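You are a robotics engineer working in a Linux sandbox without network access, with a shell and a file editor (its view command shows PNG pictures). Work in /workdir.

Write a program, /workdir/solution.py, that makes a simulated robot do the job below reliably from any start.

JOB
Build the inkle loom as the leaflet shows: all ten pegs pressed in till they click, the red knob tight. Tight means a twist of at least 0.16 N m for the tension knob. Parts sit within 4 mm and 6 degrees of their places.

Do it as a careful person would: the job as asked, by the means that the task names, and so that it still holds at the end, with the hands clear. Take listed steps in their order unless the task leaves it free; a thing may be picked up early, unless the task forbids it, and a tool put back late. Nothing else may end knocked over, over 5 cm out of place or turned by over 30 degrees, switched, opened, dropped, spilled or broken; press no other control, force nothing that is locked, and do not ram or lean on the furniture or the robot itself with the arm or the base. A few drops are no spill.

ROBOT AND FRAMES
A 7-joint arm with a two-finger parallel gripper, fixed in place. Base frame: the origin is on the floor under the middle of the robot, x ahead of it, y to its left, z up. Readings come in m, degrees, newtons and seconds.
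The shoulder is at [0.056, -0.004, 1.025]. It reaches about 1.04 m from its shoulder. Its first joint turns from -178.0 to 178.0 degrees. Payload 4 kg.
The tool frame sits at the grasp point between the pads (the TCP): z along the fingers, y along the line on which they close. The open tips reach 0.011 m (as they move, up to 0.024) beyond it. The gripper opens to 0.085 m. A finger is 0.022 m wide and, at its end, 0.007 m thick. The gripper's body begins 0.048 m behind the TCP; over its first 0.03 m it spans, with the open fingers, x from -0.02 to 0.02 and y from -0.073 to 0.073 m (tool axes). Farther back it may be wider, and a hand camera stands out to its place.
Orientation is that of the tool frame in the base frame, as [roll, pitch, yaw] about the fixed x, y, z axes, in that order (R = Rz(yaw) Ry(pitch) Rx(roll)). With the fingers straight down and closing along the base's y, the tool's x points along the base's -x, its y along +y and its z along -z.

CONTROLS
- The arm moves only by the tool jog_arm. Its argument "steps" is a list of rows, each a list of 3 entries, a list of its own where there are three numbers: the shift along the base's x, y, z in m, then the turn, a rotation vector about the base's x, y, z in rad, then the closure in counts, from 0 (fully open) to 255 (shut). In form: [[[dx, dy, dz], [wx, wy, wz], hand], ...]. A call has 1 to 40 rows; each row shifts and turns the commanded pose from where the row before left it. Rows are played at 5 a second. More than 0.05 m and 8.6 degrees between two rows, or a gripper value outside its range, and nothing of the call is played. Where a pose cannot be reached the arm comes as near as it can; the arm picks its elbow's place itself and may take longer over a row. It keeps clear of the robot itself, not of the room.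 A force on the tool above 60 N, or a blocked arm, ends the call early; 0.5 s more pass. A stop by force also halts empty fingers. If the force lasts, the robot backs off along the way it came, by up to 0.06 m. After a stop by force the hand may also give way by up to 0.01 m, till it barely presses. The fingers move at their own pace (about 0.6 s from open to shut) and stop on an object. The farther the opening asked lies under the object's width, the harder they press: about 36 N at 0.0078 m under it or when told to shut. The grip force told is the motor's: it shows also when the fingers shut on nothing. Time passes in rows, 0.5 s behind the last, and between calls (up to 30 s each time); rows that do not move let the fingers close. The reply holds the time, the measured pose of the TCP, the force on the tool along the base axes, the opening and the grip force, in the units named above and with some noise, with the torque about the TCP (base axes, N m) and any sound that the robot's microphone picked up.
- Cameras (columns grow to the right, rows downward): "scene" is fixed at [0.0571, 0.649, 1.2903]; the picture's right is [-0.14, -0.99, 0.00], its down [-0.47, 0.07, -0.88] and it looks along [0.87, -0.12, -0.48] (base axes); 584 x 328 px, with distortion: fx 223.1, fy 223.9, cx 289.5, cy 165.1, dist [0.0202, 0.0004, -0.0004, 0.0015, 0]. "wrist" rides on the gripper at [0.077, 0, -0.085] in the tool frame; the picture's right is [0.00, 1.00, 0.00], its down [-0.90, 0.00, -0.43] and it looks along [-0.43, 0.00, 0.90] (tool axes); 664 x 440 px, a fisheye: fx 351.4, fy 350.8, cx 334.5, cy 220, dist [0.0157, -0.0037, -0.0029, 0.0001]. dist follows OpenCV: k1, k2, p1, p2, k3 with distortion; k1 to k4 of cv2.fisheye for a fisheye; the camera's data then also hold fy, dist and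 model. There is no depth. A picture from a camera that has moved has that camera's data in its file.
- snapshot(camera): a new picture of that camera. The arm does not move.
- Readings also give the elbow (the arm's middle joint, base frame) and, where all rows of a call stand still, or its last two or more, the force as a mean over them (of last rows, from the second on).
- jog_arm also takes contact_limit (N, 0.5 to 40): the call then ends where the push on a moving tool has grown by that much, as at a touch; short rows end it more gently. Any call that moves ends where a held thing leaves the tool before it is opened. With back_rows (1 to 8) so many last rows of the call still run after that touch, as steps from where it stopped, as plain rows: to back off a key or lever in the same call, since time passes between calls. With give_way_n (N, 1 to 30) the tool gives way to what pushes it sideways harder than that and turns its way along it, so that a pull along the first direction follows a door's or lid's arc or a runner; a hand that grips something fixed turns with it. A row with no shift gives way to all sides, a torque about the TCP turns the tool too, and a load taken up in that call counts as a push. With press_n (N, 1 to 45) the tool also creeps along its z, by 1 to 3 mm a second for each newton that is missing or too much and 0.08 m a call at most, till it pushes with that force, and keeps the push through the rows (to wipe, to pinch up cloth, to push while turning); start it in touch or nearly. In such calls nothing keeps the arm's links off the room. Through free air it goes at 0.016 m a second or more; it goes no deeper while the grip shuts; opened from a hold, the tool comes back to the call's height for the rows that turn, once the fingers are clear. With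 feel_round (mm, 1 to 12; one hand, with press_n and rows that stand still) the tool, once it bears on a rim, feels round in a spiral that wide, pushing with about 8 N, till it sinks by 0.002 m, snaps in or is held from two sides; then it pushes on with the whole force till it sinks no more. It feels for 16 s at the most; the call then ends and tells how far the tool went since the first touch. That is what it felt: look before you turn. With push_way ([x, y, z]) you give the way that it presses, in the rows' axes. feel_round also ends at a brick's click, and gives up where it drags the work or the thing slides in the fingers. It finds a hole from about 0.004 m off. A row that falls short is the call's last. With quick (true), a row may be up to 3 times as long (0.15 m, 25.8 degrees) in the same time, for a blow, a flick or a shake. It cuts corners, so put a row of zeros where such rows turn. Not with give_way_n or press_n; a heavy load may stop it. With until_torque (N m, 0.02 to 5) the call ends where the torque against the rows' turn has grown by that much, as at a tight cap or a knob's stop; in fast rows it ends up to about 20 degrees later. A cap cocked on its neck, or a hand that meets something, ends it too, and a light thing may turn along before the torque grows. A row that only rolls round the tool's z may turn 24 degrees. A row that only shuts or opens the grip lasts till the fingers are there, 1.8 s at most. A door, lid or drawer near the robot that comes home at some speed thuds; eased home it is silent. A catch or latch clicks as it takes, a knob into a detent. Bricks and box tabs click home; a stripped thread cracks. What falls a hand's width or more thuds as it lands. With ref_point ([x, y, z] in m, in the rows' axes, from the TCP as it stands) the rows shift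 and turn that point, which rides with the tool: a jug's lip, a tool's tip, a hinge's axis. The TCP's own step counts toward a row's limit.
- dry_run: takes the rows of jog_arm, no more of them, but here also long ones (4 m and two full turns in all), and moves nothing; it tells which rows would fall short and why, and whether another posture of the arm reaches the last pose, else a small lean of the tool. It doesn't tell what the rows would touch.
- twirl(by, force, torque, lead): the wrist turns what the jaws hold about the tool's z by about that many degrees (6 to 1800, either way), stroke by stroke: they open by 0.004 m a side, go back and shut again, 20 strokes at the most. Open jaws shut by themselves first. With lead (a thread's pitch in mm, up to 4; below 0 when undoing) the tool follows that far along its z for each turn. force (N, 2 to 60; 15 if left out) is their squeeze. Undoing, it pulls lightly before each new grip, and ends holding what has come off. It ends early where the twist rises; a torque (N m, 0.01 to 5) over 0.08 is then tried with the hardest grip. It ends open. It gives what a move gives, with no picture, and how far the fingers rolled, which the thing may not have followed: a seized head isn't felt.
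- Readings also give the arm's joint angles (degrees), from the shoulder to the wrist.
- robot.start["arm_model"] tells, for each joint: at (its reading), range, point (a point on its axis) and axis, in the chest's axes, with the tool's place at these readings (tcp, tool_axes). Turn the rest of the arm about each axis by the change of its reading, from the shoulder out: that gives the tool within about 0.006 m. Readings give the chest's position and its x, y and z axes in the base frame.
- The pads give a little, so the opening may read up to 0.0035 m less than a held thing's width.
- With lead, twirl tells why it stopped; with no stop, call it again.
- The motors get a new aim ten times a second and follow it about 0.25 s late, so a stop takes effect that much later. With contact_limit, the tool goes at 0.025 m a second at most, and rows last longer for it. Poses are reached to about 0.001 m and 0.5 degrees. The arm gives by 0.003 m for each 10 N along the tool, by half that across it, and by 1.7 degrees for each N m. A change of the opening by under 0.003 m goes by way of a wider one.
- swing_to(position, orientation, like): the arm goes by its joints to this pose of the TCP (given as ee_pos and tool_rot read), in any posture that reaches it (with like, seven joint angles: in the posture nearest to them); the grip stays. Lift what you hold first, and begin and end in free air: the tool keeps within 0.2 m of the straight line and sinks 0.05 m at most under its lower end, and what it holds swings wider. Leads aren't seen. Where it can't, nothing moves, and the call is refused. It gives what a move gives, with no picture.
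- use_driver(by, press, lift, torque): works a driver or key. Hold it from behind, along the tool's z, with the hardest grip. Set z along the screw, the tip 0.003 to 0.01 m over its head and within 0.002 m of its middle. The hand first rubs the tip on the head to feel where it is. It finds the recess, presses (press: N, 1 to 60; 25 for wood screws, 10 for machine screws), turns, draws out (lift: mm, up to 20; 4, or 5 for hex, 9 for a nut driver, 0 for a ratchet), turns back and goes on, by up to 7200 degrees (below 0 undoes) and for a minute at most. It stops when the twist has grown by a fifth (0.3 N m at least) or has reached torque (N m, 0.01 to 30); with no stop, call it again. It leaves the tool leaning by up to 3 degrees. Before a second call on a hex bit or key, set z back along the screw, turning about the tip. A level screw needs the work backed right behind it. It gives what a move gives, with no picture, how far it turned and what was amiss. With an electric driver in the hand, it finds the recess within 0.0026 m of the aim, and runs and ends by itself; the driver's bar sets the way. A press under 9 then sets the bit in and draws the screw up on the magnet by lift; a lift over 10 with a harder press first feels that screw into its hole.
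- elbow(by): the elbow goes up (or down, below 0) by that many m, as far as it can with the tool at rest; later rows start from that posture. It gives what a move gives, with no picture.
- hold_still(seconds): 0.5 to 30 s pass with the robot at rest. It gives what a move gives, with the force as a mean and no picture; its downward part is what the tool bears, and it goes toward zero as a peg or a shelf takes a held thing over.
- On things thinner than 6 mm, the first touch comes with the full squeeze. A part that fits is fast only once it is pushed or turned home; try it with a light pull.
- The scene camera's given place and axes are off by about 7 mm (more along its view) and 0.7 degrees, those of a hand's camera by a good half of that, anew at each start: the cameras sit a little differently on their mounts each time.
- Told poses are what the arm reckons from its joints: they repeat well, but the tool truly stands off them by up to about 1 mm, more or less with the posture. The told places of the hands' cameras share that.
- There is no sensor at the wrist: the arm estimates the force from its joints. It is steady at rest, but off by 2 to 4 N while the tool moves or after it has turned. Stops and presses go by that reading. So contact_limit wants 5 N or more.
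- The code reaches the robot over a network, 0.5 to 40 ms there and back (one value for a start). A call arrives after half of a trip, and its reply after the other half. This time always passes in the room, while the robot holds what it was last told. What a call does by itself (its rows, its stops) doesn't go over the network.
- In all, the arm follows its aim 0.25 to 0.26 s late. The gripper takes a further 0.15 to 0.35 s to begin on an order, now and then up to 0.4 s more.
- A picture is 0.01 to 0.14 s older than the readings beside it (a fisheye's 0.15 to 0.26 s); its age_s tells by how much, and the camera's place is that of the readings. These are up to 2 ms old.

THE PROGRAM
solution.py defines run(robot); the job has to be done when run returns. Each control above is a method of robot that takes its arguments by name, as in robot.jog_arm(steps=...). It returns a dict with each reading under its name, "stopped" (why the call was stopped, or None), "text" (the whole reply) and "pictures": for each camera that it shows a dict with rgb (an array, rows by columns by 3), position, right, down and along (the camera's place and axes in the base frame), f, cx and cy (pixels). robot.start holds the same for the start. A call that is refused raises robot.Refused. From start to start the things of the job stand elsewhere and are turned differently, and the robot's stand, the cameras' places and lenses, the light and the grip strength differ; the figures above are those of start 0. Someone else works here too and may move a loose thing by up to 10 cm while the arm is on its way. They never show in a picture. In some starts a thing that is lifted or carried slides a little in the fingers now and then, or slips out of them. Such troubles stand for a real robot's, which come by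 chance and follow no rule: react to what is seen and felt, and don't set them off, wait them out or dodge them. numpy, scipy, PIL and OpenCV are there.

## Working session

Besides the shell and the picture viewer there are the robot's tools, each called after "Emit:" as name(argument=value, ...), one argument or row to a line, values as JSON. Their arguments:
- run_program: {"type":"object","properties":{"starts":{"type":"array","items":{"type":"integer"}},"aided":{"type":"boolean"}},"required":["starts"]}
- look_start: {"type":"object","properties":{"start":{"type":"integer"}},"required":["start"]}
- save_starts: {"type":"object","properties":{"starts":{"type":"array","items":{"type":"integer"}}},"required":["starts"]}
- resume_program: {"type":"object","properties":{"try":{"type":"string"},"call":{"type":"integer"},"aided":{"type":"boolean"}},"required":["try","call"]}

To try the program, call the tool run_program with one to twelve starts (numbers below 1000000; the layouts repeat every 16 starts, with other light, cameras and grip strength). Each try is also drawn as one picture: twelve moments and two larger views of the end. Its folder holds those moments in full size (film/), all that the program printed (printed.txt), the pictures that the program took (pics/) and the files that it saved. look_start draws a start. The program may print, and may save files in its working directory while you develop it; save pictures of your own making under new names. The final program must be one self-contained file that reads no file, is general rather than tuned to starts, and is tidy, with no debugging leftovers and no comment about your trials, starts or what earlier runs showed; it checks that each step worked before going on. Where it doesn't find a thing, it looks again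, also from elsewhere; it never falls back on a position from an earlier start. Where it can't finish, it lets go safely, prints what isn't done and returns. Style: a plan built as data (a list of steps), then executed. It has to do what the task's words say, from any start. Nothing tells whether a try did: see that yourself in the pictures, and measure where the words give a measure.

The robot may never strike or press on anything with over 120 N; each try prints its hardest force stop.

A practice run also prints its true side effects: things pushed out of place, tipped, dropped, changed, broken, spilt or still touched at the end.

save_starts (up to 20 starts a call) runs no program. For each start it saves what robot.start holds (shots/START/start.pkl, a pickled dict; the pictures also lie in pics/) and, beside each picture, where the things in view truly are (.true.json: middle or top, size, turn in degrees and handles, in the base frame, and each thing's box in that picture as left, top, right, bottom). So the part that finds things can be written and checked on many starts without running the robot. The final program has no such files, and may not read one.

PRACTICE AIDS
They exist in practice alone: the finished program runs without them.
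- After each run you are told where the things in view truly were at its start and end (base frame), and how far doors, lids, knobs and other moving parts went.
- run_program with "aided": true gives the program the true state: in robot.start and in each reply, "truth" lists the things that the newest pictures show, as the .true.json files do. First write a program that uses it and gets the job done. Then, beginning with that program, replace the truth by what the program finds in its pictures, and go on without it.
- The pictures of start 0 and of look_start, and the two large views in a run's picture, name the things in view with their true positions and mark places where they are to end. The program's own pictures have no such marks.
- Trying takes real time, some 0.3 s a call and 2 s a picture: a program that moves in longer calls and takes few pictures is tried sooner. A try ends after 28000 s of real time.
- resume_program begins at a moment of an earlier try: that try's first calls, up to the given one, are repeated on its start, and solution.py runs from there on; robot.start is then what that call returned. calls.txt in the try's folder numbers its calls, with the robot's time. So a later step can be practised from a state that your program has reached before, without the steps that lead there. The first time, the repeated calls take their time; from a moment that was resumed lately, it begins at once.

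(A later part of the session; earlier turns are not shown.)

View /workdir/tmp/a.png

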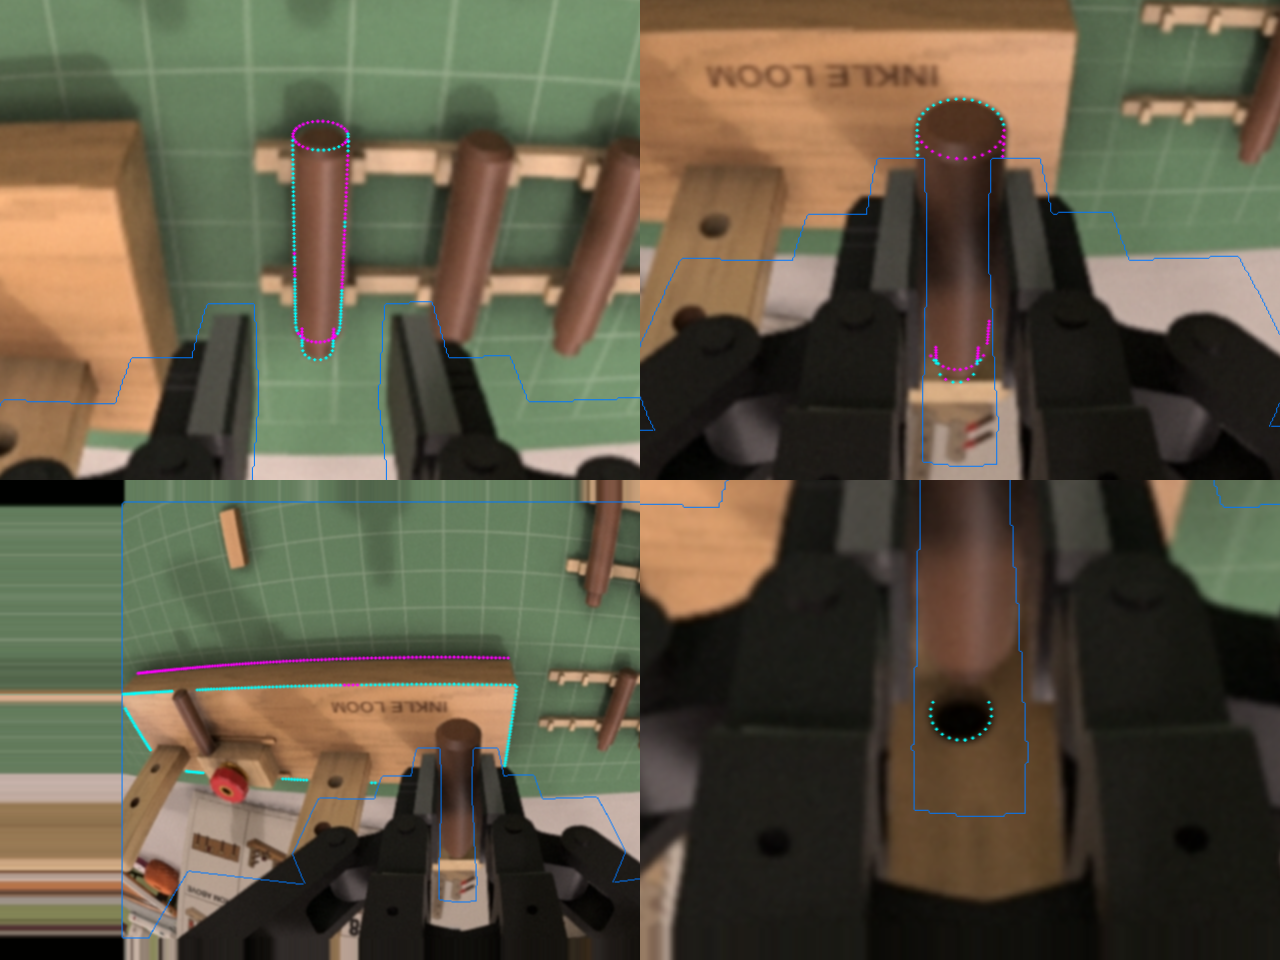

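```bash
cd /workdir; wc -l src/*; cat src/p0_head.py src/p1_geom.py src/p2_parts.py
```

```text
   12 src/p0_head.py
  153 src/p1_geom.py
  171 src/p2_parts.py
  249 src/p3_vision.py
  203 src/p4_arm.py
  168 src/p5_scout.py
  151 src/p6_plan.py
  310 src/p7_job.py
 1417 total
"""Builds the inkle loom: finds the parts with the wrist camera and fits them in the leaflet's order.

Lengths are in metres and angles in degrees; a pose is a 4 x 4 matrix in the robot's base frame.
"""
import itertools
from dataclasses import dataclass, field, replace

import cv2
import numpy as np
from numpy.linalg import inv, norm
from scipy.spatial.transform import Rotation


# ---------------------------------------------------------------- geometry

X, Y, Z = np.eye(3)


def unit(a):
    a = np.asarray(a, float)
    return a / (norm(a, axis=-1, keepdims=True) + 1e-12)


def sin(angle):
    return np.sin(np.radians(angle))


def cos(angle):
    return np.cos(np.radians(angle))


def pose(place=(0, 0, 0), turn=(0, 0, 0)):
    """The pose at a place, turned by a rotation vector."""
    T = np.eye(4)
    T[:3, :3] = Rotation.from_rotvec(np.array(turn, float), degrees=True).as_matrix()
    T[:3, 3] = place
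    return T


def frame(place, z, x):
    """The pose at a place with the given z axis and its x axis as near to x as it can be."""
    z = unit(z)
    x = unit(x - z * (x @ z))
    T = pose(place)
    T[:3, :3] = np.array([x, np.cross(z, x), z]).T
    return T


def shifted(T, by):
    return pose(by) @ T


def backed(T, distance):
    """The pose drawn back along its own z."""
    return T @ pose(-Z * distance)


def turned(T, point, turn):
    return pose(point, turn) @ pose(-np.asarray(point)) @ T


def carry(T, points):
    return np.asarray(points, float) @ T[:3, :3].T + T[:3, 3]


def turn_between(A, B):
    return Rotation.from_matrix(B[:3, :3] @ A[:3, :3].T).as_rotvec(degrees=True)


def angle_between(a, b):
    return np.degrees(np.arccos(np.clip(unit(a) @ unit(b), -1, 1)))


def tilt_of(T):
    return angle_between(T[:3, 2], Z)


def between(A, B, step=0.04, laps=0):
    """Poses from A to B: z swings the short way while the pose rolls about it, with laps whole turns added."""
    swing = unit(np.cross(A[:3, 2], B[:3, 2])) * angle_between(A[:3, 2], B[:3, 2])
    x = pose(turn=swing)[:3, :3] @ A[:3, 0]
    roll = np.degrees(np.arctan2(-x @ B[:3, 1], x @ B[:3, 0])) + 360 * laps
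    way = B[:3, 3] - A[:3, 3]
    n = int(np.ceil(max(norm(way) / step, np.hypot(norm(swing), roll) / 8, 1)))
    t = np.arange(1, n + 1)[:, None] / n
    poses = np.tile(np.eye(4), (n, 1, 1))
    poses[:, :3, :3] = (Rotation.from_rotvec(swing * t, degrees=True).as_matrix() @ A[:3, :3]
                        @ Rotation.from_rotvec(Z * roll * t, degrees=True).as_matrix())
    poses[:, :3, 3] = A[:3, 3] + way * t
    return list(poses)


def through(*poses, step=0.04):
    return [T for A, B in zip(poses, poses[1:]) for T in between(A, B, step)]


class Kinematics:
    """Tells where the joints go, so that moves can be chosen that keep off their limits."""

    SWIVELS = np.array([0, 20, -20, 40, -40, 60, -60])

    def __init__(self, start):
        model = start["arm_model"]
        self.points = np.array(model["point"]) + start["chest position"]
        self.axes, self.at, self.limits = unit(model["axis"]), np.array(model["at"]), np.array(model["range"])
        self.tool = pose(np.add(model["tcp"], start["chest position"]))
        self.tool[:3, :3] = np.transpose(model["tool_axes"])
        self.shoulder = np.r_[self.points[0, :2], self.points[1, 2]]
        self.upper, self.fore, self.hand = norm(
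            np.diff([self.shoulder, self.points[3], self.points[5], self.tool[:3, 3]], axis=0), axis=-1)

    def forward(self, joints):
        """The tool's poses and Jacobians for rows of joint angles."""
        chain, points, axes = np.tile(np.eye(4), (len(joints), 1, 1)), [], []
        turns = Rotation.from_rotvec(((joints - self.at)[..., None] * self.axes).reshape(-1, 3), degrees=True)
        links = np.tile(np.eye(4), (len(joints), 7, 1, 1))
        links[..., :3, :3] = turns.as_matrix().reshape(-1, 7, 3, 3)
        links[..., :3, 3] = self.points - (links[..., :3, :3] @ self.points[..., None])[..., 0]
        for i in range(7):
            points.append(chain[:, :3, :3] @ self.points[i] + chain[:, :3, 3])
            axes.append(chain[:, :3, :3] @ self.axes[i])
            chain = chain @ links[:, i]
        tools, points, axes = chain @ self.tool, np.stack(points, 1), np.stack(axes, 1)
        return tools, np.concatenate([np.cross(axes, tools[:, None, :3, 3] - points), axes], -1).transpose(0, 2, 1)

    def postures(self, T):
        """Joint angles that give a pose, for several swivels of the elbow."""
        swivel = self.SWIVELS[:, None]
        wrist = T[:3, 3] - self.hand * T[:3, 2] - self.shoulder
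        line, span = unit(wrist), np.clip(norm(wrist), 0.15, self.upper + self.fore - 1e-5)
        foot = (self.upper ** 2 - self.fore ** 2 + span ** 2) / (2 * span)
        side = unit(np.cross(Z, line))
        out = cos(swivel) * np.cross(line, side) + sin(swivel) * side
        elbow = foot * line + np.sqrt(self.upper ** 2 - foot ** 2) * out
        upper, fore = unit(elbow), unit(span * line - elbow)
        hinge, level = unit(np.cross(upper, fore)), unit(np.cross(Z, upper))
        M = np.stack([np.cross(hinge, fore), hinge, fore], -2) @ (T[:3, :3] * [-1, -1, 1])
        return np.degrees(np.stack([
            np.arctan2(upper[:, 1], upper[:, 0]), np.arccos(upper[:, 2]),
            np.arctan2((hinge * np.cross(level, upper)).sum(-1), (hinge * level).sum(-1)),
            np.arccos((upper * fore).sum(-1)), -np.arctan2(M[:, 1, 2], M[:, 0, 2]),
            np.arccos(np.clip(M[:, 2, 2], -1, 1)), -np.arctan2(M[:, 2, 1], -M[:, 2, 0])], -1))

    def margin(self, joints):
        """The degrees that joint angles keep from their limits, from a stretched arm and from a low elbow."""
        room = np.minimum(joints - self.limits[:, 0], self.limits[:, 1] + (0, 0, 0, 3, 0, 0, 0) - joints).min(-1)
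        return np.minimum(room, np.minimum(joints[..., 3] - 14, 105 - np.abs(joints[..., 1])))

    def ease(self, T):
        return self.margin(self.postures(T)).max()

    def follow(self, joints, path):
        """The margins along a path, as pose by posture, when the joints move as little as they can."""
        joints, margins = np.array(joints, float, ndmin=2), []
        for T in path:
            before = joints.copy()
            for share in (0.5, 1):
                tools, J = self.forward(joints)
                turn = np.cross(tools[:, :3, :3], T[:3, :3], axis=-2).sum(-1) / 2
                error = np.c_[T[:3, 3] - tools[:, :3, 3], turn][..., None] * share
                Jt = J.transpose(0, 2, 1)
                joints += np.degrees(Jt @ np.linalg.solve(J @ Jt + 1e-5 * np.eye(6), error))[..., 0]
            margins.append(np.minimum(self.margin(joints), 2 * (32 - np.abs(joints - before).max(-1))))
        return np.array(margins)


# ---------------------------------------------------------------- the kit, as drawn in the leaflet

MAT_SIZE = (0.860, 0.330, 0.011)
BASE_HEIGHT = 0.034
STUD = np.array([0.046, 0.020, 0.032])
MORTISE_X = {"short post": -0.135, "tall post": -0.050, "medium post": 0.135}
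MORTISE_Y = 0.020
MORTISE_DEPTH = 0.026
POST_LENGTH = {"short post": 0.114, "medium post": 0.154, "tall post": 0.234}
POST_FACE = 0.0075
TENON = 0.011


def peg_holes(name):
    """How far each hole of a post is from its foot."""
    return np.arange(0.056, POST_LENGTH[name], 0.040)


def rectangle(x0, x1, y0, y1):
    return np.array([(x0, y0), (x1, y0), (x1, y1), (x0, y1)])


def arc(x, y, radius, start=0, end=360, pieces=24):
    angles = np.linspace(start, end, pieces + 1)[:pieces + (end - start < 360)]
    return np.stack([x + radius * cos(angles), y + radius * sin(angles)], -1)


def box_points(low, high, pitch):
    """Points spread over the faces of a box."""
    axes = [np.linspace(a, b, int(np.ceil((b - a) / pitch)) + 1) for a, b in zip(low, high)]
    points = np.stack(np.meshgrid(*axes), -1).reshape(-1, 3)
    return points[(np.isclose(points, low) | np.isclose(points, high)).any(-1)]


class Shape:
    """A part in its own frame: edges for the camera to match and boxes that hide things and take up room.

    An edge point is a row of place, direction, the two face normals beside it and whether a dark hole lies beyond.
    """

    def __init__(self, pitch, round_about=None, rough=0):
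        self.pitch, self.round_about, self.rough = pitch, round_about, rough
        self.edges = np.zeros((0, 13))
        self.rods, self.boxes = [], []

    def line(self, a, b, face, side, dark=0):
        n = max(1, round(norm(b - a) / self.pitch))
        rows = [np.r_[a + (b - a) * (i + 0.5) / n, unit(b - a), face, side, dark] for i in range(n)]
        self.edges = np.vstack([self.edges, rows])

    def ring(self, outline, z, face=Z, walled=True, dark=0, place=np.eye(4)):
        """A flat outline, given anticlockwise. Where it is walled, it also shows when only its wall is in view."""
        corners = carry(place, np.c_[outline, np.full(len(outline), z)])
        up, face = place[:3, 2], place[:3, :3] @ face
        for a, b in zip(corners, np.roll(corners, -1, 0)):
            wall = unit(np.cross(b - a, up))
            self.line(*((b, a) if dark else (a, b)), face, wall if walled else face, dark)
        return self

    def hole(self, outline, z, face=Z, dark=1):
        return self.ring(outline, z, face, walled=False, dark=dark)

    def prism(self, outline, low, high):
        return self.ring(outline, high).ring(outline, low, -Z).box((*outline.min(0), low), (*outline.max(0), high))

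    def rod(self, a, b, radius, ends=(-1, 1), solid=True):
        a, b = np.array(a, float), np.array(b, float)
        self.rods.append((a, b, radius))
        for end in ends:
            place = frame(b if end > 0 else a, b - a, X)
            self.ring(arc(0, 0, radius, pieces=16), 0, Z * end, place=place)
        girth = radius * (1 - np.abs(unit(b - a)))
        return self.box(np.minimum(a, b) - girth, np.maximum(a, b) + girth) if solid else self

    def box(self, low, high):
        self.boxes.append((np.array(low, float), np.array(high, float)))
        return self

    def points(self):
        return np.vstack([box_points(low, high, 0.008) for low, high in self.boxes])

    def seen_from(self, eye):
        """The edge points that face an eye, given in the part's frame, with the outlines of the rods."""
        sight = unit(eye - self.edges[:, :3])
        facing = np.maximum((sight * self.edges[:, 6:9]).sum(-1), (sight * self.edges[:, 9:12]).sum(-1))
        rows = [self.edges[facing > 0.08]]
        for a, b, radius in self.rods:
            along = unit(b - a)
            to_eye = eye - a - along * ((eye - a) @ along)
            lean = radius / max(norm(to_eye), radius)
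            for hand in (-1, 1):
                out = unit(to_eye) * lean + hand * np.cross(along, unit(to_eye)) * np.sqrt(1 - lean ** 2)
                spots = np.linspace(a, b, round(norm(b - a) / self.pitch) + 2)[1:-1] + out * radius
                rows.append(np.c_[spots, np.tile(np.r_[along, out, out, 0], (len(spots), 1))])
        rows = np.vstack(rows)
        return rows[~self.hides(eye, rows[:, :3], 0.0025)]

    def hides(self, eye, points, inset):
        """Which points lie behind the part, its boxes made smaller by inset."""
        hidden = np.zeros(len(points), bool)
        way = points - eye + 1e-9
        for low, high in self.boxes:
            cut = np.minimum(inset, (high - low) / 2.2)
            a, b = (low + cut - eye) / way, (high - cut - eye) / way
            enter, leave = np.minimum(a, b).max(-1), np.maximum(a, b).min(-1)
            hidden |= (enter < leave) & (enter < 1) & (leave > 0)
        return hidden


def make_shapes():
    """The mat and the base have their origin on top, a post at its foot and a peg at its shoulder."""
    shapes = {"mat": Shape(0.012).ring(rectangle(*np.outer(MAT_SIZE[:2], (-0.5, 0.5)).ravel()), 0, walled=False)}
    base = shapes["base"] = Shape(0.003).prism(rectangle(-0.175, 0.175, -0.05, 0.05), -BASE_HEIGHT, 0)
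    base.pitch = 0.0012
    for x in MORTISE_X.values():
        base.hole(rectangle(x - 0.0204, x + 0.0204, MORTISE_Y - 0.0079, MORTISE_Y + 0.0079), 0)
    base.box(STUD * (1, 1, 0) - (0.004, 0.004, 0), STUD + (0.004, 0.004, 0))
    block = shapes["block"] = Shape(0.002).prism(rectangle(-0.033, 0.033, -0.017, 0.017), -0.011, 0.011)
    block.rod((0.022, -0.017, 0), (0.022, -0.077, 0), 0.007, ends=(1,))
    block.pitch = 0.001
    for way in (1, -1):
        block.hole(rectangle(-0.0095, 0.0095, -0.0045, 0.0045), 0.011 * way, Z * way)
    shapes["washer"] = Shape(0.002, round_about=2).prism(arc(0, 0, 0.014, pieces=40), -0.001, 0.001)
    shapes["knob"] = Shape(0.002, round_about=2, rough=0.0007).prism(arc(0, 0, 0.0155, pieces=40), -0.008, 0.008)
    shapes["knob"].rod(-0.008 * Z, 0.008 * Z, 0.0157, ends=(), solid=False)
    for way in (1, -1):
        shapes["washer"].ring(arc(0, 0, 0.0045), 0.001 * way, Z * way, walled=False)
        shapes["knob"].hole(arc(0, 0, 0.004), 0.008 * way, Z * way, dark=0)
        shapes["knob"].ring(arc(0, 0, 0.0065), 0.008 * way, Z * way, walled=False)
    for name, length in POST_LENGTH.items():
        outline = np.vstack([[(-0.02, 0), (0.02, 0)], arc(0.01, length - 0.01, 0.01, 0, 90, 4),
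                             arc(-0.01, length - 0.01, 0.01, 90, 180, 4)])
        shapes[name] = Shape(0.002).prism(outline, -POST_FACE, POST_FACE)
        for y in peg_holes(name):
            shapes[name].hole(arc(0, y, 0.0055), POST_FACE)
    shapes["peg"] = Shape(0.0015, round_about=1).rod(-0.070 * Y, 0 * Y, 0.007).rod(0 * Y, TENON * Y, 0.005, ends=(1,))
    return shapes


SHAPES = make_shapes()
PLINTH = Shape(1).box((-0.006, -0.020, -0.009), (0.006, 0.020, -0.001))
RACK = Shape(1).box((-0.02, -0.066, -0.012), (0.02, -0.057, -0.001)).box((-0.02, -0.016, -0.012), (0.02, -0.007, -0.001))
FULLY_OPEN = 0.0853


def fingertip(width):
    """How far the fingertips reach beyond the tool's origin at an opening."""
    return np.sqrt(0.0575 ** 2 - (width / 2 - 0.0055) ** 2) - 0.033


def finger_boxes(width):
    """The gripper at an opening, as boxes in the tool's frame."""
    pad, tip = width / 2, fingertip(width)
    one_side = [((-0.011, pad, tip - 0.0375), (0.011, pad + 0.0075, tip)),
                ((-0.0135, pad, tip - 0.045), (0.0135, pad + 0.017, tip - 0.022)),
                ((-0.0195, pad, tip - 0.062), (0.0195, pad + 0.031, tip - 0.042)),
                ((-0.0195, 0, -0.095), (0.0195, max(0.064, pad + 0.031), -0.050))]
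    mirrored = [((x0, -y1, z0), (x1, -y0, z1)) for (x0, y0, z0), (x1, y1, z1) in one_side]
    return [(np.array(low), np.array(high)) for low, high in one_side + mirrored]


WRIST_POINTS = np.vstack([box_points(low, high, 0.013) for low, high in [
    ((-0.053, -0.040, -0.140), (0.040, 0.040, -0.070)),
    ((0.040, -0.025, -0.150), (0.097, 0.025, -0.073)),
    ((-0.046, -0.046, -0.350), (0.046, 0.046, -0.140))]])


def hand_points(width):
    return np.vstack([WRIST_POINTS] + [box_points(low, high, 0.008) for low, high in finger_boxes(width)])
```

```bash
cd /workdir; cat src/p3_vision.py src/p4_arm.py
```

```text
# ---------------------------------------------------------------- seeing

# Logarithms of red over green, blue over green and green, all against the mat's colour; then their spreads.
COLOURS = {
    "mat": ((0.0, 0.0, -0.1), (0.10, 0.10, 0.8)),
    "table": ((0.31, 0.22, 0.2), (0.07, 0.06, 0.6)),
    "wood": ((0.46, -0.01, 0.3), (0.07, 0.06, 0.25)),
    "brown": ((0.57, 0.07, -0.55), (0.09, 0.09, 0.3)),
    "brass": ((0.50, -0.48, 0.2), (0.14, 0.14, 0.4)),
    "red": ((1.20, 0.28, -0.5), (0.28, 0.12, 0.5)),
    "dark": ((0.35, 0.10, -1.7), (0.40, 0.40, 0.4)),
}


def resample(image, pixels):
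    pixels = np.asarray(pixels, np.float32)
    return cv2.remap(image, pixels[..., 0], pixels[..., 1], cv2.INTER_LINEAR)


def greenish(rgb):
    return (rgb[..., 1] > 1.08 * rgb[..., 0] + 2) & (rgb[..., 1] > 1.08 * rgb[..., 2] + 2) & (rgb[..., 1] > 40)


class Camera:
    """What is learnt about the wrist camera: how it really sits on its mount and how it shows the mat."""

    def __init__(self):
        self.correction = np.eye(4)
        self.green = None


class Picture:
    def __init__(self, data, tool, width, camera):
        self.rgb = cv2.GaussianBlur(np.asarray(data["rgb"], np.float32), (0, 0), 0.6)
        self.told = frame(data["position"], np.array(data["along"]), np.array(data["right"]))
        self.focus, self.centre = np.array([data["f"], data["fy"]]), np.array([data["cx"], data["cy"]])
        self.bend = np.r_[data["dist"][::-1], 1]
        self.tool, self.width, self.camera = tool, width, camera
        self.classes = None
        self.mask_fingers()

    @property
    def pose(self):
        return self.told @ self.camera.correction

    def lens(self, points):
        """The pixels of points given in the camera's frame."""
        off = norm(points[..., :2], axis=-1, keepdims=True) + 1e-12
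        angle = np.arctan2(off, points[..., 2:])
        return points[..., :2] / off * angle * np.polyval(self.bend, np.minimum(angle, 1.3) ** 2) * self.focus + self.centre

    def project(self, points):
        return self.lens(carry(inv(self.pose), points))

    def mask_fingers(self):
        self.free = np.zeros(self.rgb.shape[:2], np.float32)
        self.free[2:-2, 2:-2] = 1
        for low, high in finger_boxes(self.width):
            pixels = self.project(carry(self.tool, box_points(low - 0.0007, high + 0.0007, 0.01)))
            cv2.fillConvexPoly(self.free, cv2.convexHull(pixels.round().astype(np.int32)), 0)

    def colour(self, name):
        """For each pixel, how likely it is to be of a colour."""
        if self.classes is None:
            green = greenish(self.rgb) & (self.free > 0)
            if green.sum() > 8000 or self.camera.green is None:
                self.camera.green = np.median(self.rgb[green], 0) if green.any() else np.full(3, 128.0)
            logs = np.log((self.rgb + 4) / (self.camera.green + 4))
            tone = np.stack([logs[..., 0] - logs[..., 1], logs[..., 2] - logs[..., 1], logs[..., 1]], -1)
            odds, burnt = {}, self.rgb[..., 0] > 249
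            for kind, (mean, spread) in COLOURS.items():
                off = (tone - mean) / spread
                off[..., 0] = np.where(burnt & (off[..., 0] < 0), off[..., 0] / 4, off[..., 0])
                odds[kind] = (1 + (off ** 2).sum(-1) / 4) ** -4
            odds["mat"] *= ~burnt
            total = sum(odds.values()) + 0.002
            self.classes = {kind: np.float32(value / total) for kind, value in odds.items()}
            self.classes["hole"] = self.classes["dark"] + self.classes["brown"]
        return self.classes[name]

    def match(self, shape, T, reach, others=()):
        """Finds the picture's edges near those of a shape at T.

        Gives the edge points in the shape's frame, their image normals, the pixels found and their weights.
        """
        eye = self.pose[:3, 3]
        rows = shape.seen_from(carry(inv(T), eye))
        points = carry(T, rows[:, :3])
        pixels = self.project(points)
        along = self.project(points + rows[:, 3:6] @ T[:3, :3].T * 1e-4) - pixels
        normals = unit(along) @ [[0, 1], [-1, 0]] * np.where(rows[:, 8:9] < 0, -1, 1)
        shown = np.ones(len(rows), bool)
        for other, place in others:
            shown &= ~other.hides(carry(inv(place), eye), carry(inv(place), points), -0.001)
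        if len(rows):
            shown &= resample(self.free, pixels[:, None] + normals[:, None] * [[-1.5], [0], [1.5]]).min(-1) > 0.99
        rows, pixels, normals = rows[shown], pixels[shown], normals[shown]
        if len(rows) < 6:
            return np.zeros((0, 3)), np.zeros((0, 2)), np.zeros((0, 2)), np.zeros(0)
        steps = np.arange(-reach - 4, reach + 4.1, 0.5)
        lines = pixels[:, None] + normals[:, None] * steps[:, None]
        aside = normals[:, None, ::-1] * (0.8, -0.8)
        profile = (resample(self.rgb, lines + aside) + resample(self.rgb, lines - aside)) / 2
        change, steps = profile[:, 2:] - profile[:, :-2], steps[1:-1]
        strength = norm(change, axis=-1)
        strength[(rows[:, 12:] > 0) & (change.sum(-1) > 0)] = 0
        index = np.arange(len(rows))
        grid = np.stack(np.meshgrid(*[np.arange(-reach, reach + 0.1, 1)] * 2), -1).reshape(-1, 2)
        grid = grid[norm(grid, axis=-1) <= reach]
        slots = np.round((grid @ normals.T - steps[0]) * 2).astype(int)
        support = (strength / (strength + 25))[index, slots].mean(-1) - 0.02 * (norm(grid, axis=-1) / (reach + 1)) ** 2
        expected = normals @ grid[support.argmax()]
        peaks = np.zeros_like(strength)
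        middle = strength[:, 1:-1]
        peaks[:, 1:-1] = middle * (middle >= strength[:, :-2]) * (middle > strength[:, 2:])
        best = (peaks * np.exp(-0.5 * ((steps - expected[:, None]) / min(2.5, 1.2 + reach / 4)) ** 2)).argmax(-1)
        best = best.clip(1, len(steps) - 2)
        before, top, after = (strength[index, best + k] for k in (-1, 0, 1))
        found = steps[best] + 0.25 * (after - before) / np.maximum(2 * top - before - after, 1e-3)
        weights = np.clip((peaks[index, best] - 4) / 20, 0, 1) * (np.abs(found - expected) < 4)
        return rows[:, :3], normals, pixels + normals * found[:, None], weights

    def misfit(self, T, points, normals, pixels):
        """Pixel distances of matched points, with their slopes by the shape's pose and by the camera's."""
        relative = inv(self.pose) @ T
        seen = carry(relative, points)
        here = self.lens(seen)
        slope = np.stack([((self.lens(seen + 1e-5 * axis) - here) * normals).sum(-1) / 1e-5 for axis in np.eye(3)], -1)
        own = slope @ relative[:3, :3]
        return (((here - pixels) * normals).sum(-1), np.c_[own, np.radians(np.cross(points, own))],
                -np.c_[slope, np.radians(np.cross(seen, slope))])


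@dataclass
class Fit:
    pose: np.ndarray
    support: float
    count: int


def fit(shape, start, pictures, slack, reaches=(8, 4, 2, 1), others=(), about=np.eye(4), calibrate=False):
    """Moves a shape from start till its edges lie on those of the pictures.

    slack is how far it is expected to move along and round the axes of about, a frame fixed in the shape. With
    calibrate, the camera's place on its mount is found along with it.
    """
    T, camera = start.copy(), pictures[0].camera
    sway = np.eye(12)
    sway[:3, :3] = sway[3:6, 3:6] = about[:3, :3].T
    sway[:3, 3:6] = about[:3, :3].T @ np.radians(np.cross(np.eye(3), about[:3, 3])).T
    sway /= np.r_[slack, np.multiply((0.004,) * 3 + (0.5,) * 3, 1 if calibrate else 1e-6)][:, None]
    stiffness = sway.T @ sway
    if shape.round_about is not None:
        stiffness[3 + shape.round_about, 3 + shape.round_about] += 1e6
    errors = weights = np.zeros(0)
    for reach in reaches:
        matches = [picture.match(shape, T, reach, others) for picture in pictures]
        weights = np.concatenate([match[3] for match in matches])
        for width in (reach + 2, reach / 2 + 1, reach / 4 + 0.5, reach / 8 + 0.4):
            parts = [picture.misfit(T, *match[:3]) for picture, match in zip(pictures, matches)]
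            errors = np.concatenate([part[0] for part in parts])
            slopes = np.vstack([np.c_[part[1], part[2]] for part in parts])
            trust = weights / (1 + (errors / width) ** 2) ** 2 * 0.3
            moved = inv(start) @ T
            drift = np.r_[moved[:3, 3], turn_between(np.eye(4), moved), np.zeros(6)]
            step = -np.linalg.solve(slopes.T * trust @ slopes + stiffness,
                                    slopes.T * trust @ errors + stiffness @ drift)
            T = T @ pose(step[:3], step[3:6])
            if calibrate:
                camera.correction = camera.correction @ pose(step[6:9], step[9:])
    nearest = min(norm(picture.pose[:3, 3] - T[:3, 3]) for picture in pictures)
    on_edge = np.minimum(1, 3 * weights) * (np.abs(errors) < max(1.2, shape.rough * pictures[0].focus[0] / nearest))
    return Fit(T, on_edge.sum() / max(len(on_edge), 1), len(on_edge))


def make_patterns():
    """How each part looks from above: the height of its top over its origin, and patches of colour with weights."""
    patterns = {
        "base": (0, [(rectangle(-0.175, 0.175, -0.05, 0.05), "wood", 0.8)]
                 + [(rectangle(x - 0.018, x + 0.018, 0.014, 0.026), "hole", 0.1) for x in MORTISE_X.values()]),
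        "block": (0.011, [(rectangle(-0.033, 0.033, -0.017, 0.017), "wood", 0.6),
                          (rectangle(0.017, 0.027, -0.075, -0.022), "brown", 0.4),
                          (rectangle(-0.007, 0.007, -0.003, 0.003), "hole", 0.1)]),
        "washer": (0.001, [(arc(0, 0, 0.013), "brass", 1.1)]),
        "knob": (0.004, [(arc(0, 0, 0.015), "red", 1.2)]),
        "peg": (0.002, [(rectangle(-0.006, 0.006, -0.069, 0.009), "brown", 1.1)])}
    for name, length in POST_LENGTH.items():
        holes = [(arc(0, y, 0.004), "hole", 0.1) for y in peg_holes(name)[-2:]]
        holes += [(arc(0, 0.056, 0.004), "hole", 0.1), (arc(0, 0.017, 0.005), "hole", -0.2)]
        patterns[name] = (POST_FACE, [(rectangle(-0.02, 0.02, 0, length), "wood", 0.8)] + holes)
    return patterns


PATTERNS = make_patterns()


def kernels(patches, middle, yaw, cell):
    """Filters, one for each colour, that answer to the patches and not to the same colour round about them."""
    half = int(max(norm(outline - middle, axis=-1).max() for outline, _, _ in patches) / cell) + 6
    filters = {}
    for outline, colour, weight in patches:
        corners = (outline - middle) @ [[cos(yaw), sin(yaw)], [-sin(yaw), cos(yaw)]] / cell + half
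        patch = cv2.fillConvexPoly(np.zeros((2 * half + 1,) * 2, np.float32), (corners * 16).astype(np.int32), 1, 8, 4)
        answer = patch / patch.sum()
        if colour != "hole":
            rim = cv2.dilate(patch, np.ones((7, 7))) - cv2.dilate(patch, np.ones((3, 3)))
            answer -= rim / rim.sum()
        filters[colour] = filters.get(colour, 0) + answer * weight
    return filters


def plan_view(pictures, ground, colours, others):
    """Maps of colours over points on a level, merged from the pictures that show them best, without known things."""
    maps, total = dict.fromkeys(colours, 0), 1e-3
    for picture in pictures:
        free = picture.free.copy()
        for other, place in others:
            for low, high in other.boxes:
                outline = picture.project(carry(place, box_points(low, high, 0.02)))
                cv2.fillConvexPoly(free, cv2.convexHull(outline.round().astype(np.int32)), 0)
        pixels, sight = picture.project(ground), picture.pose[:3, 3] - ground
        weight = resample(free, pixels) * np.maximum(unit(sight)[..., 2] - 0.4, 0) ** 4 / (sight ** 2).sum(-1)
        for colour in colours:
            maps[colour] += weight * resample(picture.colour(colour), pixels)
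        total += weight
    return {colour: np.float32(maps[colour] / total) for colour in colours}


def spot(name, pictures, around, span, others=(), count=3):
    """Likely poses of a part that lies flat round about a point and at its height, as (score, pose), best first."""
    top, patches = PATTERNS[name]
    cell = 0.004 if name == "base" else 0.0025
    xs, ys = (np.arange(-span, span, cell) + at for at in around[:2])
    ground = np.stack(np.broadcast_arrays(xs[None], ys[:, None], around[2] + top), -1)
    maps = plan_view(pictures, ground, {colour for _, colour, _ in patches}, others)
    outline = patches[0][0]
    middle, length = outline.mean(0), np.ptp(outline, axis=0).max()
    yaws = [0] if name in ("washer", "knob") else np.arange(0, 180 if name == "peg" else 360, min(8, 1.2 / length))
    scores = np.array([sum(cv2.filter2D(maps[colour], -1, kernel, borderType=cv2.BORDER_CONSTANT)
                           for colour, kernel in kernels(patches, middle, yaw, cell).items()) for yaw in yaws])
    best, found = scores.max(0), []
    for _ in range(count):
        row, column = np.unravel_index(best.argmax(), best.shape)
        T = pose((xs[column], ys[row], around[2]), Z * yaws[scores[:, row, column].argmax()])
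        found.append((best[row, column], T @ pose(np.r_[-middle, 0])))
        cv2.circle(best, (int(column), int(row)), int(0.025 / cell), -1, -1)
    return found



# ---------------------------------------------------------------- the arm and the room it moves in

class Trouble(Exception):
    """Something went otherwise than planned; the step may be tried again."""


class Arm:
    """The robot's controls, in terms of poses: aim is the one commanded and pose the one measured.

    The fingers go to self.opening during every move.
    """

    def __init__(self, robot):
        self.robot, self.kinematics, self.camera = robot, Kinematics(robot.start), Camera()
        self.opening, self.heard = FULLY_OPEN, ""
        self.read(robot.start)
        self.aim = self.pose
        self.first_picture = Picture(robot.start["pictures"]["wrist"], self.pose, self.width, self.camera)
        self.mount = inv(self.pose) @ self.first_picture.told

    def read(self, reply):
        self.pose = pose(reply["ee_pos"])
        self.pose[:3, :3] = Rotation.from_euler("xyz", reply["tool_rot"], degrees=True).as_matrix()
        self.joints, self.width = np.array(reply["joint angles"]), reply["grip_width"]
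        self.force, self.torque = np.array(reply.get("mean force", reply["force"])), np.array(reply["ft_torque"])
        self.stopped = reply["stopped"]
        self.heard += str(reply.get("heard", ""))

    def play(self, path=(), still=0, **options):
        """Takes the tool through poses, a row for each, and rests for still rows; tells whether nothing stopped it."""
        closure, path = int(255 * (1 - self.opening / FULLY_OPEN)), [self.aim, *path]
        path += path[-1:] * still
        rows = [[(B[:3, 3] - A[:3, 3]).tolist(), np.radians(turn_between(A, B)).round(7).tolist(), closure]
                for A, B in zip(path, path[1:])]
        for first in range(0, len(rows), 40):
            self.read(self.robot.jog_arm(steps=rows[first:first + 40], **options))
            self.aim = self.pose if self.stopped or "press_n" in options else path[min(first + 40, len(rows))]
            if self.stopped:
                return False
        return True

    def run(self, path):
        if not self.play(between(self.aim, path[0]) + path[1:]):
            raise Trouble(f"a move was cut short ({self.stopped})")
        if norm(self.pose[:3, 3] - path[-1][:3, 3]) > 0.012 or norm(turn_between(self.pose, path[-1])) > 4:
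            raise Trouble("the arm did not get where it was sent")

    def go(self, *poses):
        self.run(through(self.aim, *poses))

    def feel(self, T, limit=6):
        """Moves slowly to a pose; tells whether it got there without touching anything."""
        return self.play(between(self.aim, T, 0.004), contact_limit=limit)

    def grip(self, opening):
        self.opening = opening
        self.play(still=1)

    def swing(self, T, joints):
        """Goes to a pose by the joints; tells whether the robot found a way."""
        angles = Rotation.from_matrix(T[:3, :3]).as_euler("xyz", degrees=True).tolist()
        try:
            self.read(self.robot.swing_to(position=T[:3, 3].tolist(), orientation=angles, like=joints.tolist()))
        except self.robot.Refused:
            return False
        self.aim = self.pose if self.stopped else T
        return True

    def picture(self):
        """Lets the arm come to rest, which also shows by how much the aim is off, and takes a picture."""
        self.play(still=1)
        place = self.aim[:3, 3]
        self.aim = shifted(turned(self.aim, place, turn_between(self.aim, self.pose) / 3), (self.pose[:3, 3] - place) / 3)
        return Picture(self.robot.snapshot(camera="wrist")["pictures"]["wrist"], self.pose, self.width, self.camera)

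    def outward(self, place):
        """The level direction from the shoulder to a place."""
        return unit((place - self.kinematics.shoulder) * (1, 1, 0))


def kind_of(name):
    return "peg" if name.startswith("peg") else name


def shape_of(name):
    return SHAPES[kind_of(name)]


class Room:
    """Where things are: loose parts in the robot's frame, fitted parts in the base's, and what stands round them."""

    def __init__(self):
        self.base = self.mat = None
        self.loose, self.fitted, self.fixtures = {}, {}, {}

    def lay_out(self, mat):
        """Notes the mat, the table under it and the space behind it, where the leaflet stands."""
        half = np.array(MAT_SIZE) / 2
        self.mat = mat
        self.fixtures = {
            "mat": (Shape(1).box(-half * (1, 1, 2), half * (1, 1, 0)), mat),
            "table": (Shape(1).box((-2, -0.4, -1), (2, 1, -MAT_SIZE[2])), mat),
            "leaflet": (Shape(1).box((-0.45, 0, 0), (0.45, 1, 0.27)), mat @ pose(Y * (half[1] + 0.02), X * -12))}

    def note_cradles(self):
        """A peg or washer that lies raised above the mat has its rack or plinth under it."""
        for name, T in self.loose.items():
            place = carry(inv(self.mat), T[:3, 3])
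            if kind_of(name) == "peg" and place[2] > 0.0095:
                self.fixtures[f"rack of {name}"] = RACK, frame(T[:3, 3], Z, np.cross(T[:3, 1], Z))
            if name == "washer" and place[2] > 0.005:
                self.fixtures["plinth"] = PLINTH, self.mat @ pose(place)

    def things(self, *but):
        places = {**self.loose, **{name: self.base @ T for name, T in self.fitted.items()}, "base": self.base}
        return [(shape_of(name), T) for name, T in places.items() if name not in but and T is not None]

    def gap(self, path, points, *but):
        """How far points that ride along a path keep from everything, up to 0.03."""
        cloud, least = np.concatenate([carry(T, points) for T in path]), 0.03
        for shape, T in self.things(*but) + [thing for name, thing in self.fixtures.items() if name not in but]:
            for low, high in shape.boxes:
                top = T[2, 3] + np.maximum(T[2, :3] * low, T[2, :3] * high).sum()
                near = carry(inv(T), cloud[cloud[:, 2] < top + least])
                least = np.maximum(low - near, near - high).max(-1).min(initial=least)
        return least


class Pilot:
    """Takes the hand, and what it holds, from place to place without touching anything."""

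    def __init__(self, arm, room):
        self.arm, self.room, self.kinematics = arm, room, arm.kinematics

    def routes(self, A, B, points, *but):
        """Clear paths from A to B for points that ride with the tool, the shortest first."""
        needed = min(0.02, self.room.gap([A, B], points, *but) - 0.001)
        paths = []
        for laps in (0, 1, -1):
            paths.append(between(A, B, laps=laps))
            for rise, pull in itertools.product((0.01, 0.06, 0.12, 0.2), (0, 0.1)):
                height = max(A[2, 3], B[2, 3]) + rise
                first, last = (shifted(T, Z * (height - T[2, 3]) - pull * self.arm.outward(T[:3, 3])) for T in (A, B))
                paths.append(between(A, first) + between(first, last, laps=laps) + between(last, B))
        for path in sorted(paths, key=len):
            if self.kinematics.ease(path[len(path) // 2]) > -20 and self.room.gap(path, points, *but) > needed:
                yield path

    def try_route(self, goal, ahead, points, wanted):
        """Follows the first route that leaves the joints the wanted margin, if there is one."""
        now = self.kinematics.margin(self.arm.joints)
        for path in itertools.islice(self.routes(self.arm.aim, goal, points), 12):
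            margins = self.kinematics.follow(self.arm.joints, path + ahead)[:, 0]
            if margins.min() > min(4, wanted, now - 1) and margins[len(path) - 1:].min() > wanted:
                self.arm.run(path)
                return True
        return False

    def travel(self, goal, ahead=(), load=np.zeros((0, 3))):
        """Goes to a pose, in a posture from which the poses ahead can be reached. The load rides with the tool."""
        points, ahead = np.vstack([hand_points(max(self.arm.width, self.arm.opening)), load]), list(ahead)
        best = self.kinematics.follow(self.kinematics.postures(goal), [goal] + ahead).min(0).max()
        if self.try_route(goal, ahead, points, 0 if len(load) else np.clip(best - 3, 0, 10)):
            return
        self.change_posture(goal, ahead, points)
        if not self.try_route(goal, ahead, points, np.clip(best - 5, 0, 8)) and not self.try_route(goal, ahead, points, -2):
            raise Trouble("there is no way to go on from here")

    def parked(self, T):
        """The pose moved to above everything, at an easy distance from the shoulder."""
        place = self.kinematics.shoulder + self.arm.outward(T[:3, 3]) * (0.42 + 0.15 * sin(tilt_of(T)))
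        place[2] = T[2, 3] if self.room.mat is None else self.room.mat[2, 3] + 0.33
        return shifted(T, place - T[:3, 3])

    def change_posture(self, goal, ahead, points):
        """Parks the hand and swings into the posture that best suits what is to come."""
        if not self.try_route(self.parked(self.arm.pose), [], points, -2):
            self.arm.go(shifted(self.arm.pose, Z * 0.08))
        there = self.parked(goal)
        postures = self.kinematics.postures(there)
        margins = self.kinematics.follow(postures, [there] + between(there, goal) + ahead).min(0)
        merits = (np.minimum(margins, 20) - np.abs(postures - self.arm.joints).max(-1) / 30
                  - np.abs(self.kinematics.SWIVELS) / 15)
        for joints in postures[np.argsort(-merits)]:
            if self.arm.swing(there, joints):
                return

    def look(self, at, distance=0.22, aside=0, ahead=0, roll=0):
        """A picture of a point from above, the line of sight leaning aside and ahead by about so much."""
        out = self.arm.outward(at)
        left, points = np.cross(Z, out), hand_points(FULLY_OPEN)
        choices = itertools.product((1, 1.3, 1.7), (0, 10, -10, 20, -20, 30, 40, 50, 60), (0, 30, -30))
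        for farther, lean, twist in sorted(choices, key=lambda c: 80 * c[0] + abs(c[1]) + abs(c[2]) / 2):
            sight = unit(out * np.tan(np.radians(ahead + lean)) + left * np.tan(np.radians(aside)) - Z)
            right = out * sin(roll + twist) - left * cos(roll + twist)
            T = frame(at - sight * distance * farther, sight, right) @ inv(self.arm.mount)
            if self.kinematics.ease(T) > 14 and self.room.gap([T], points) > 0.02:
                self.arm.opening = FULLY_OPEN
                self.travel(T)
                return self.arm.picture()
        raise Trouble("the camera cannot be brought to look there")
```

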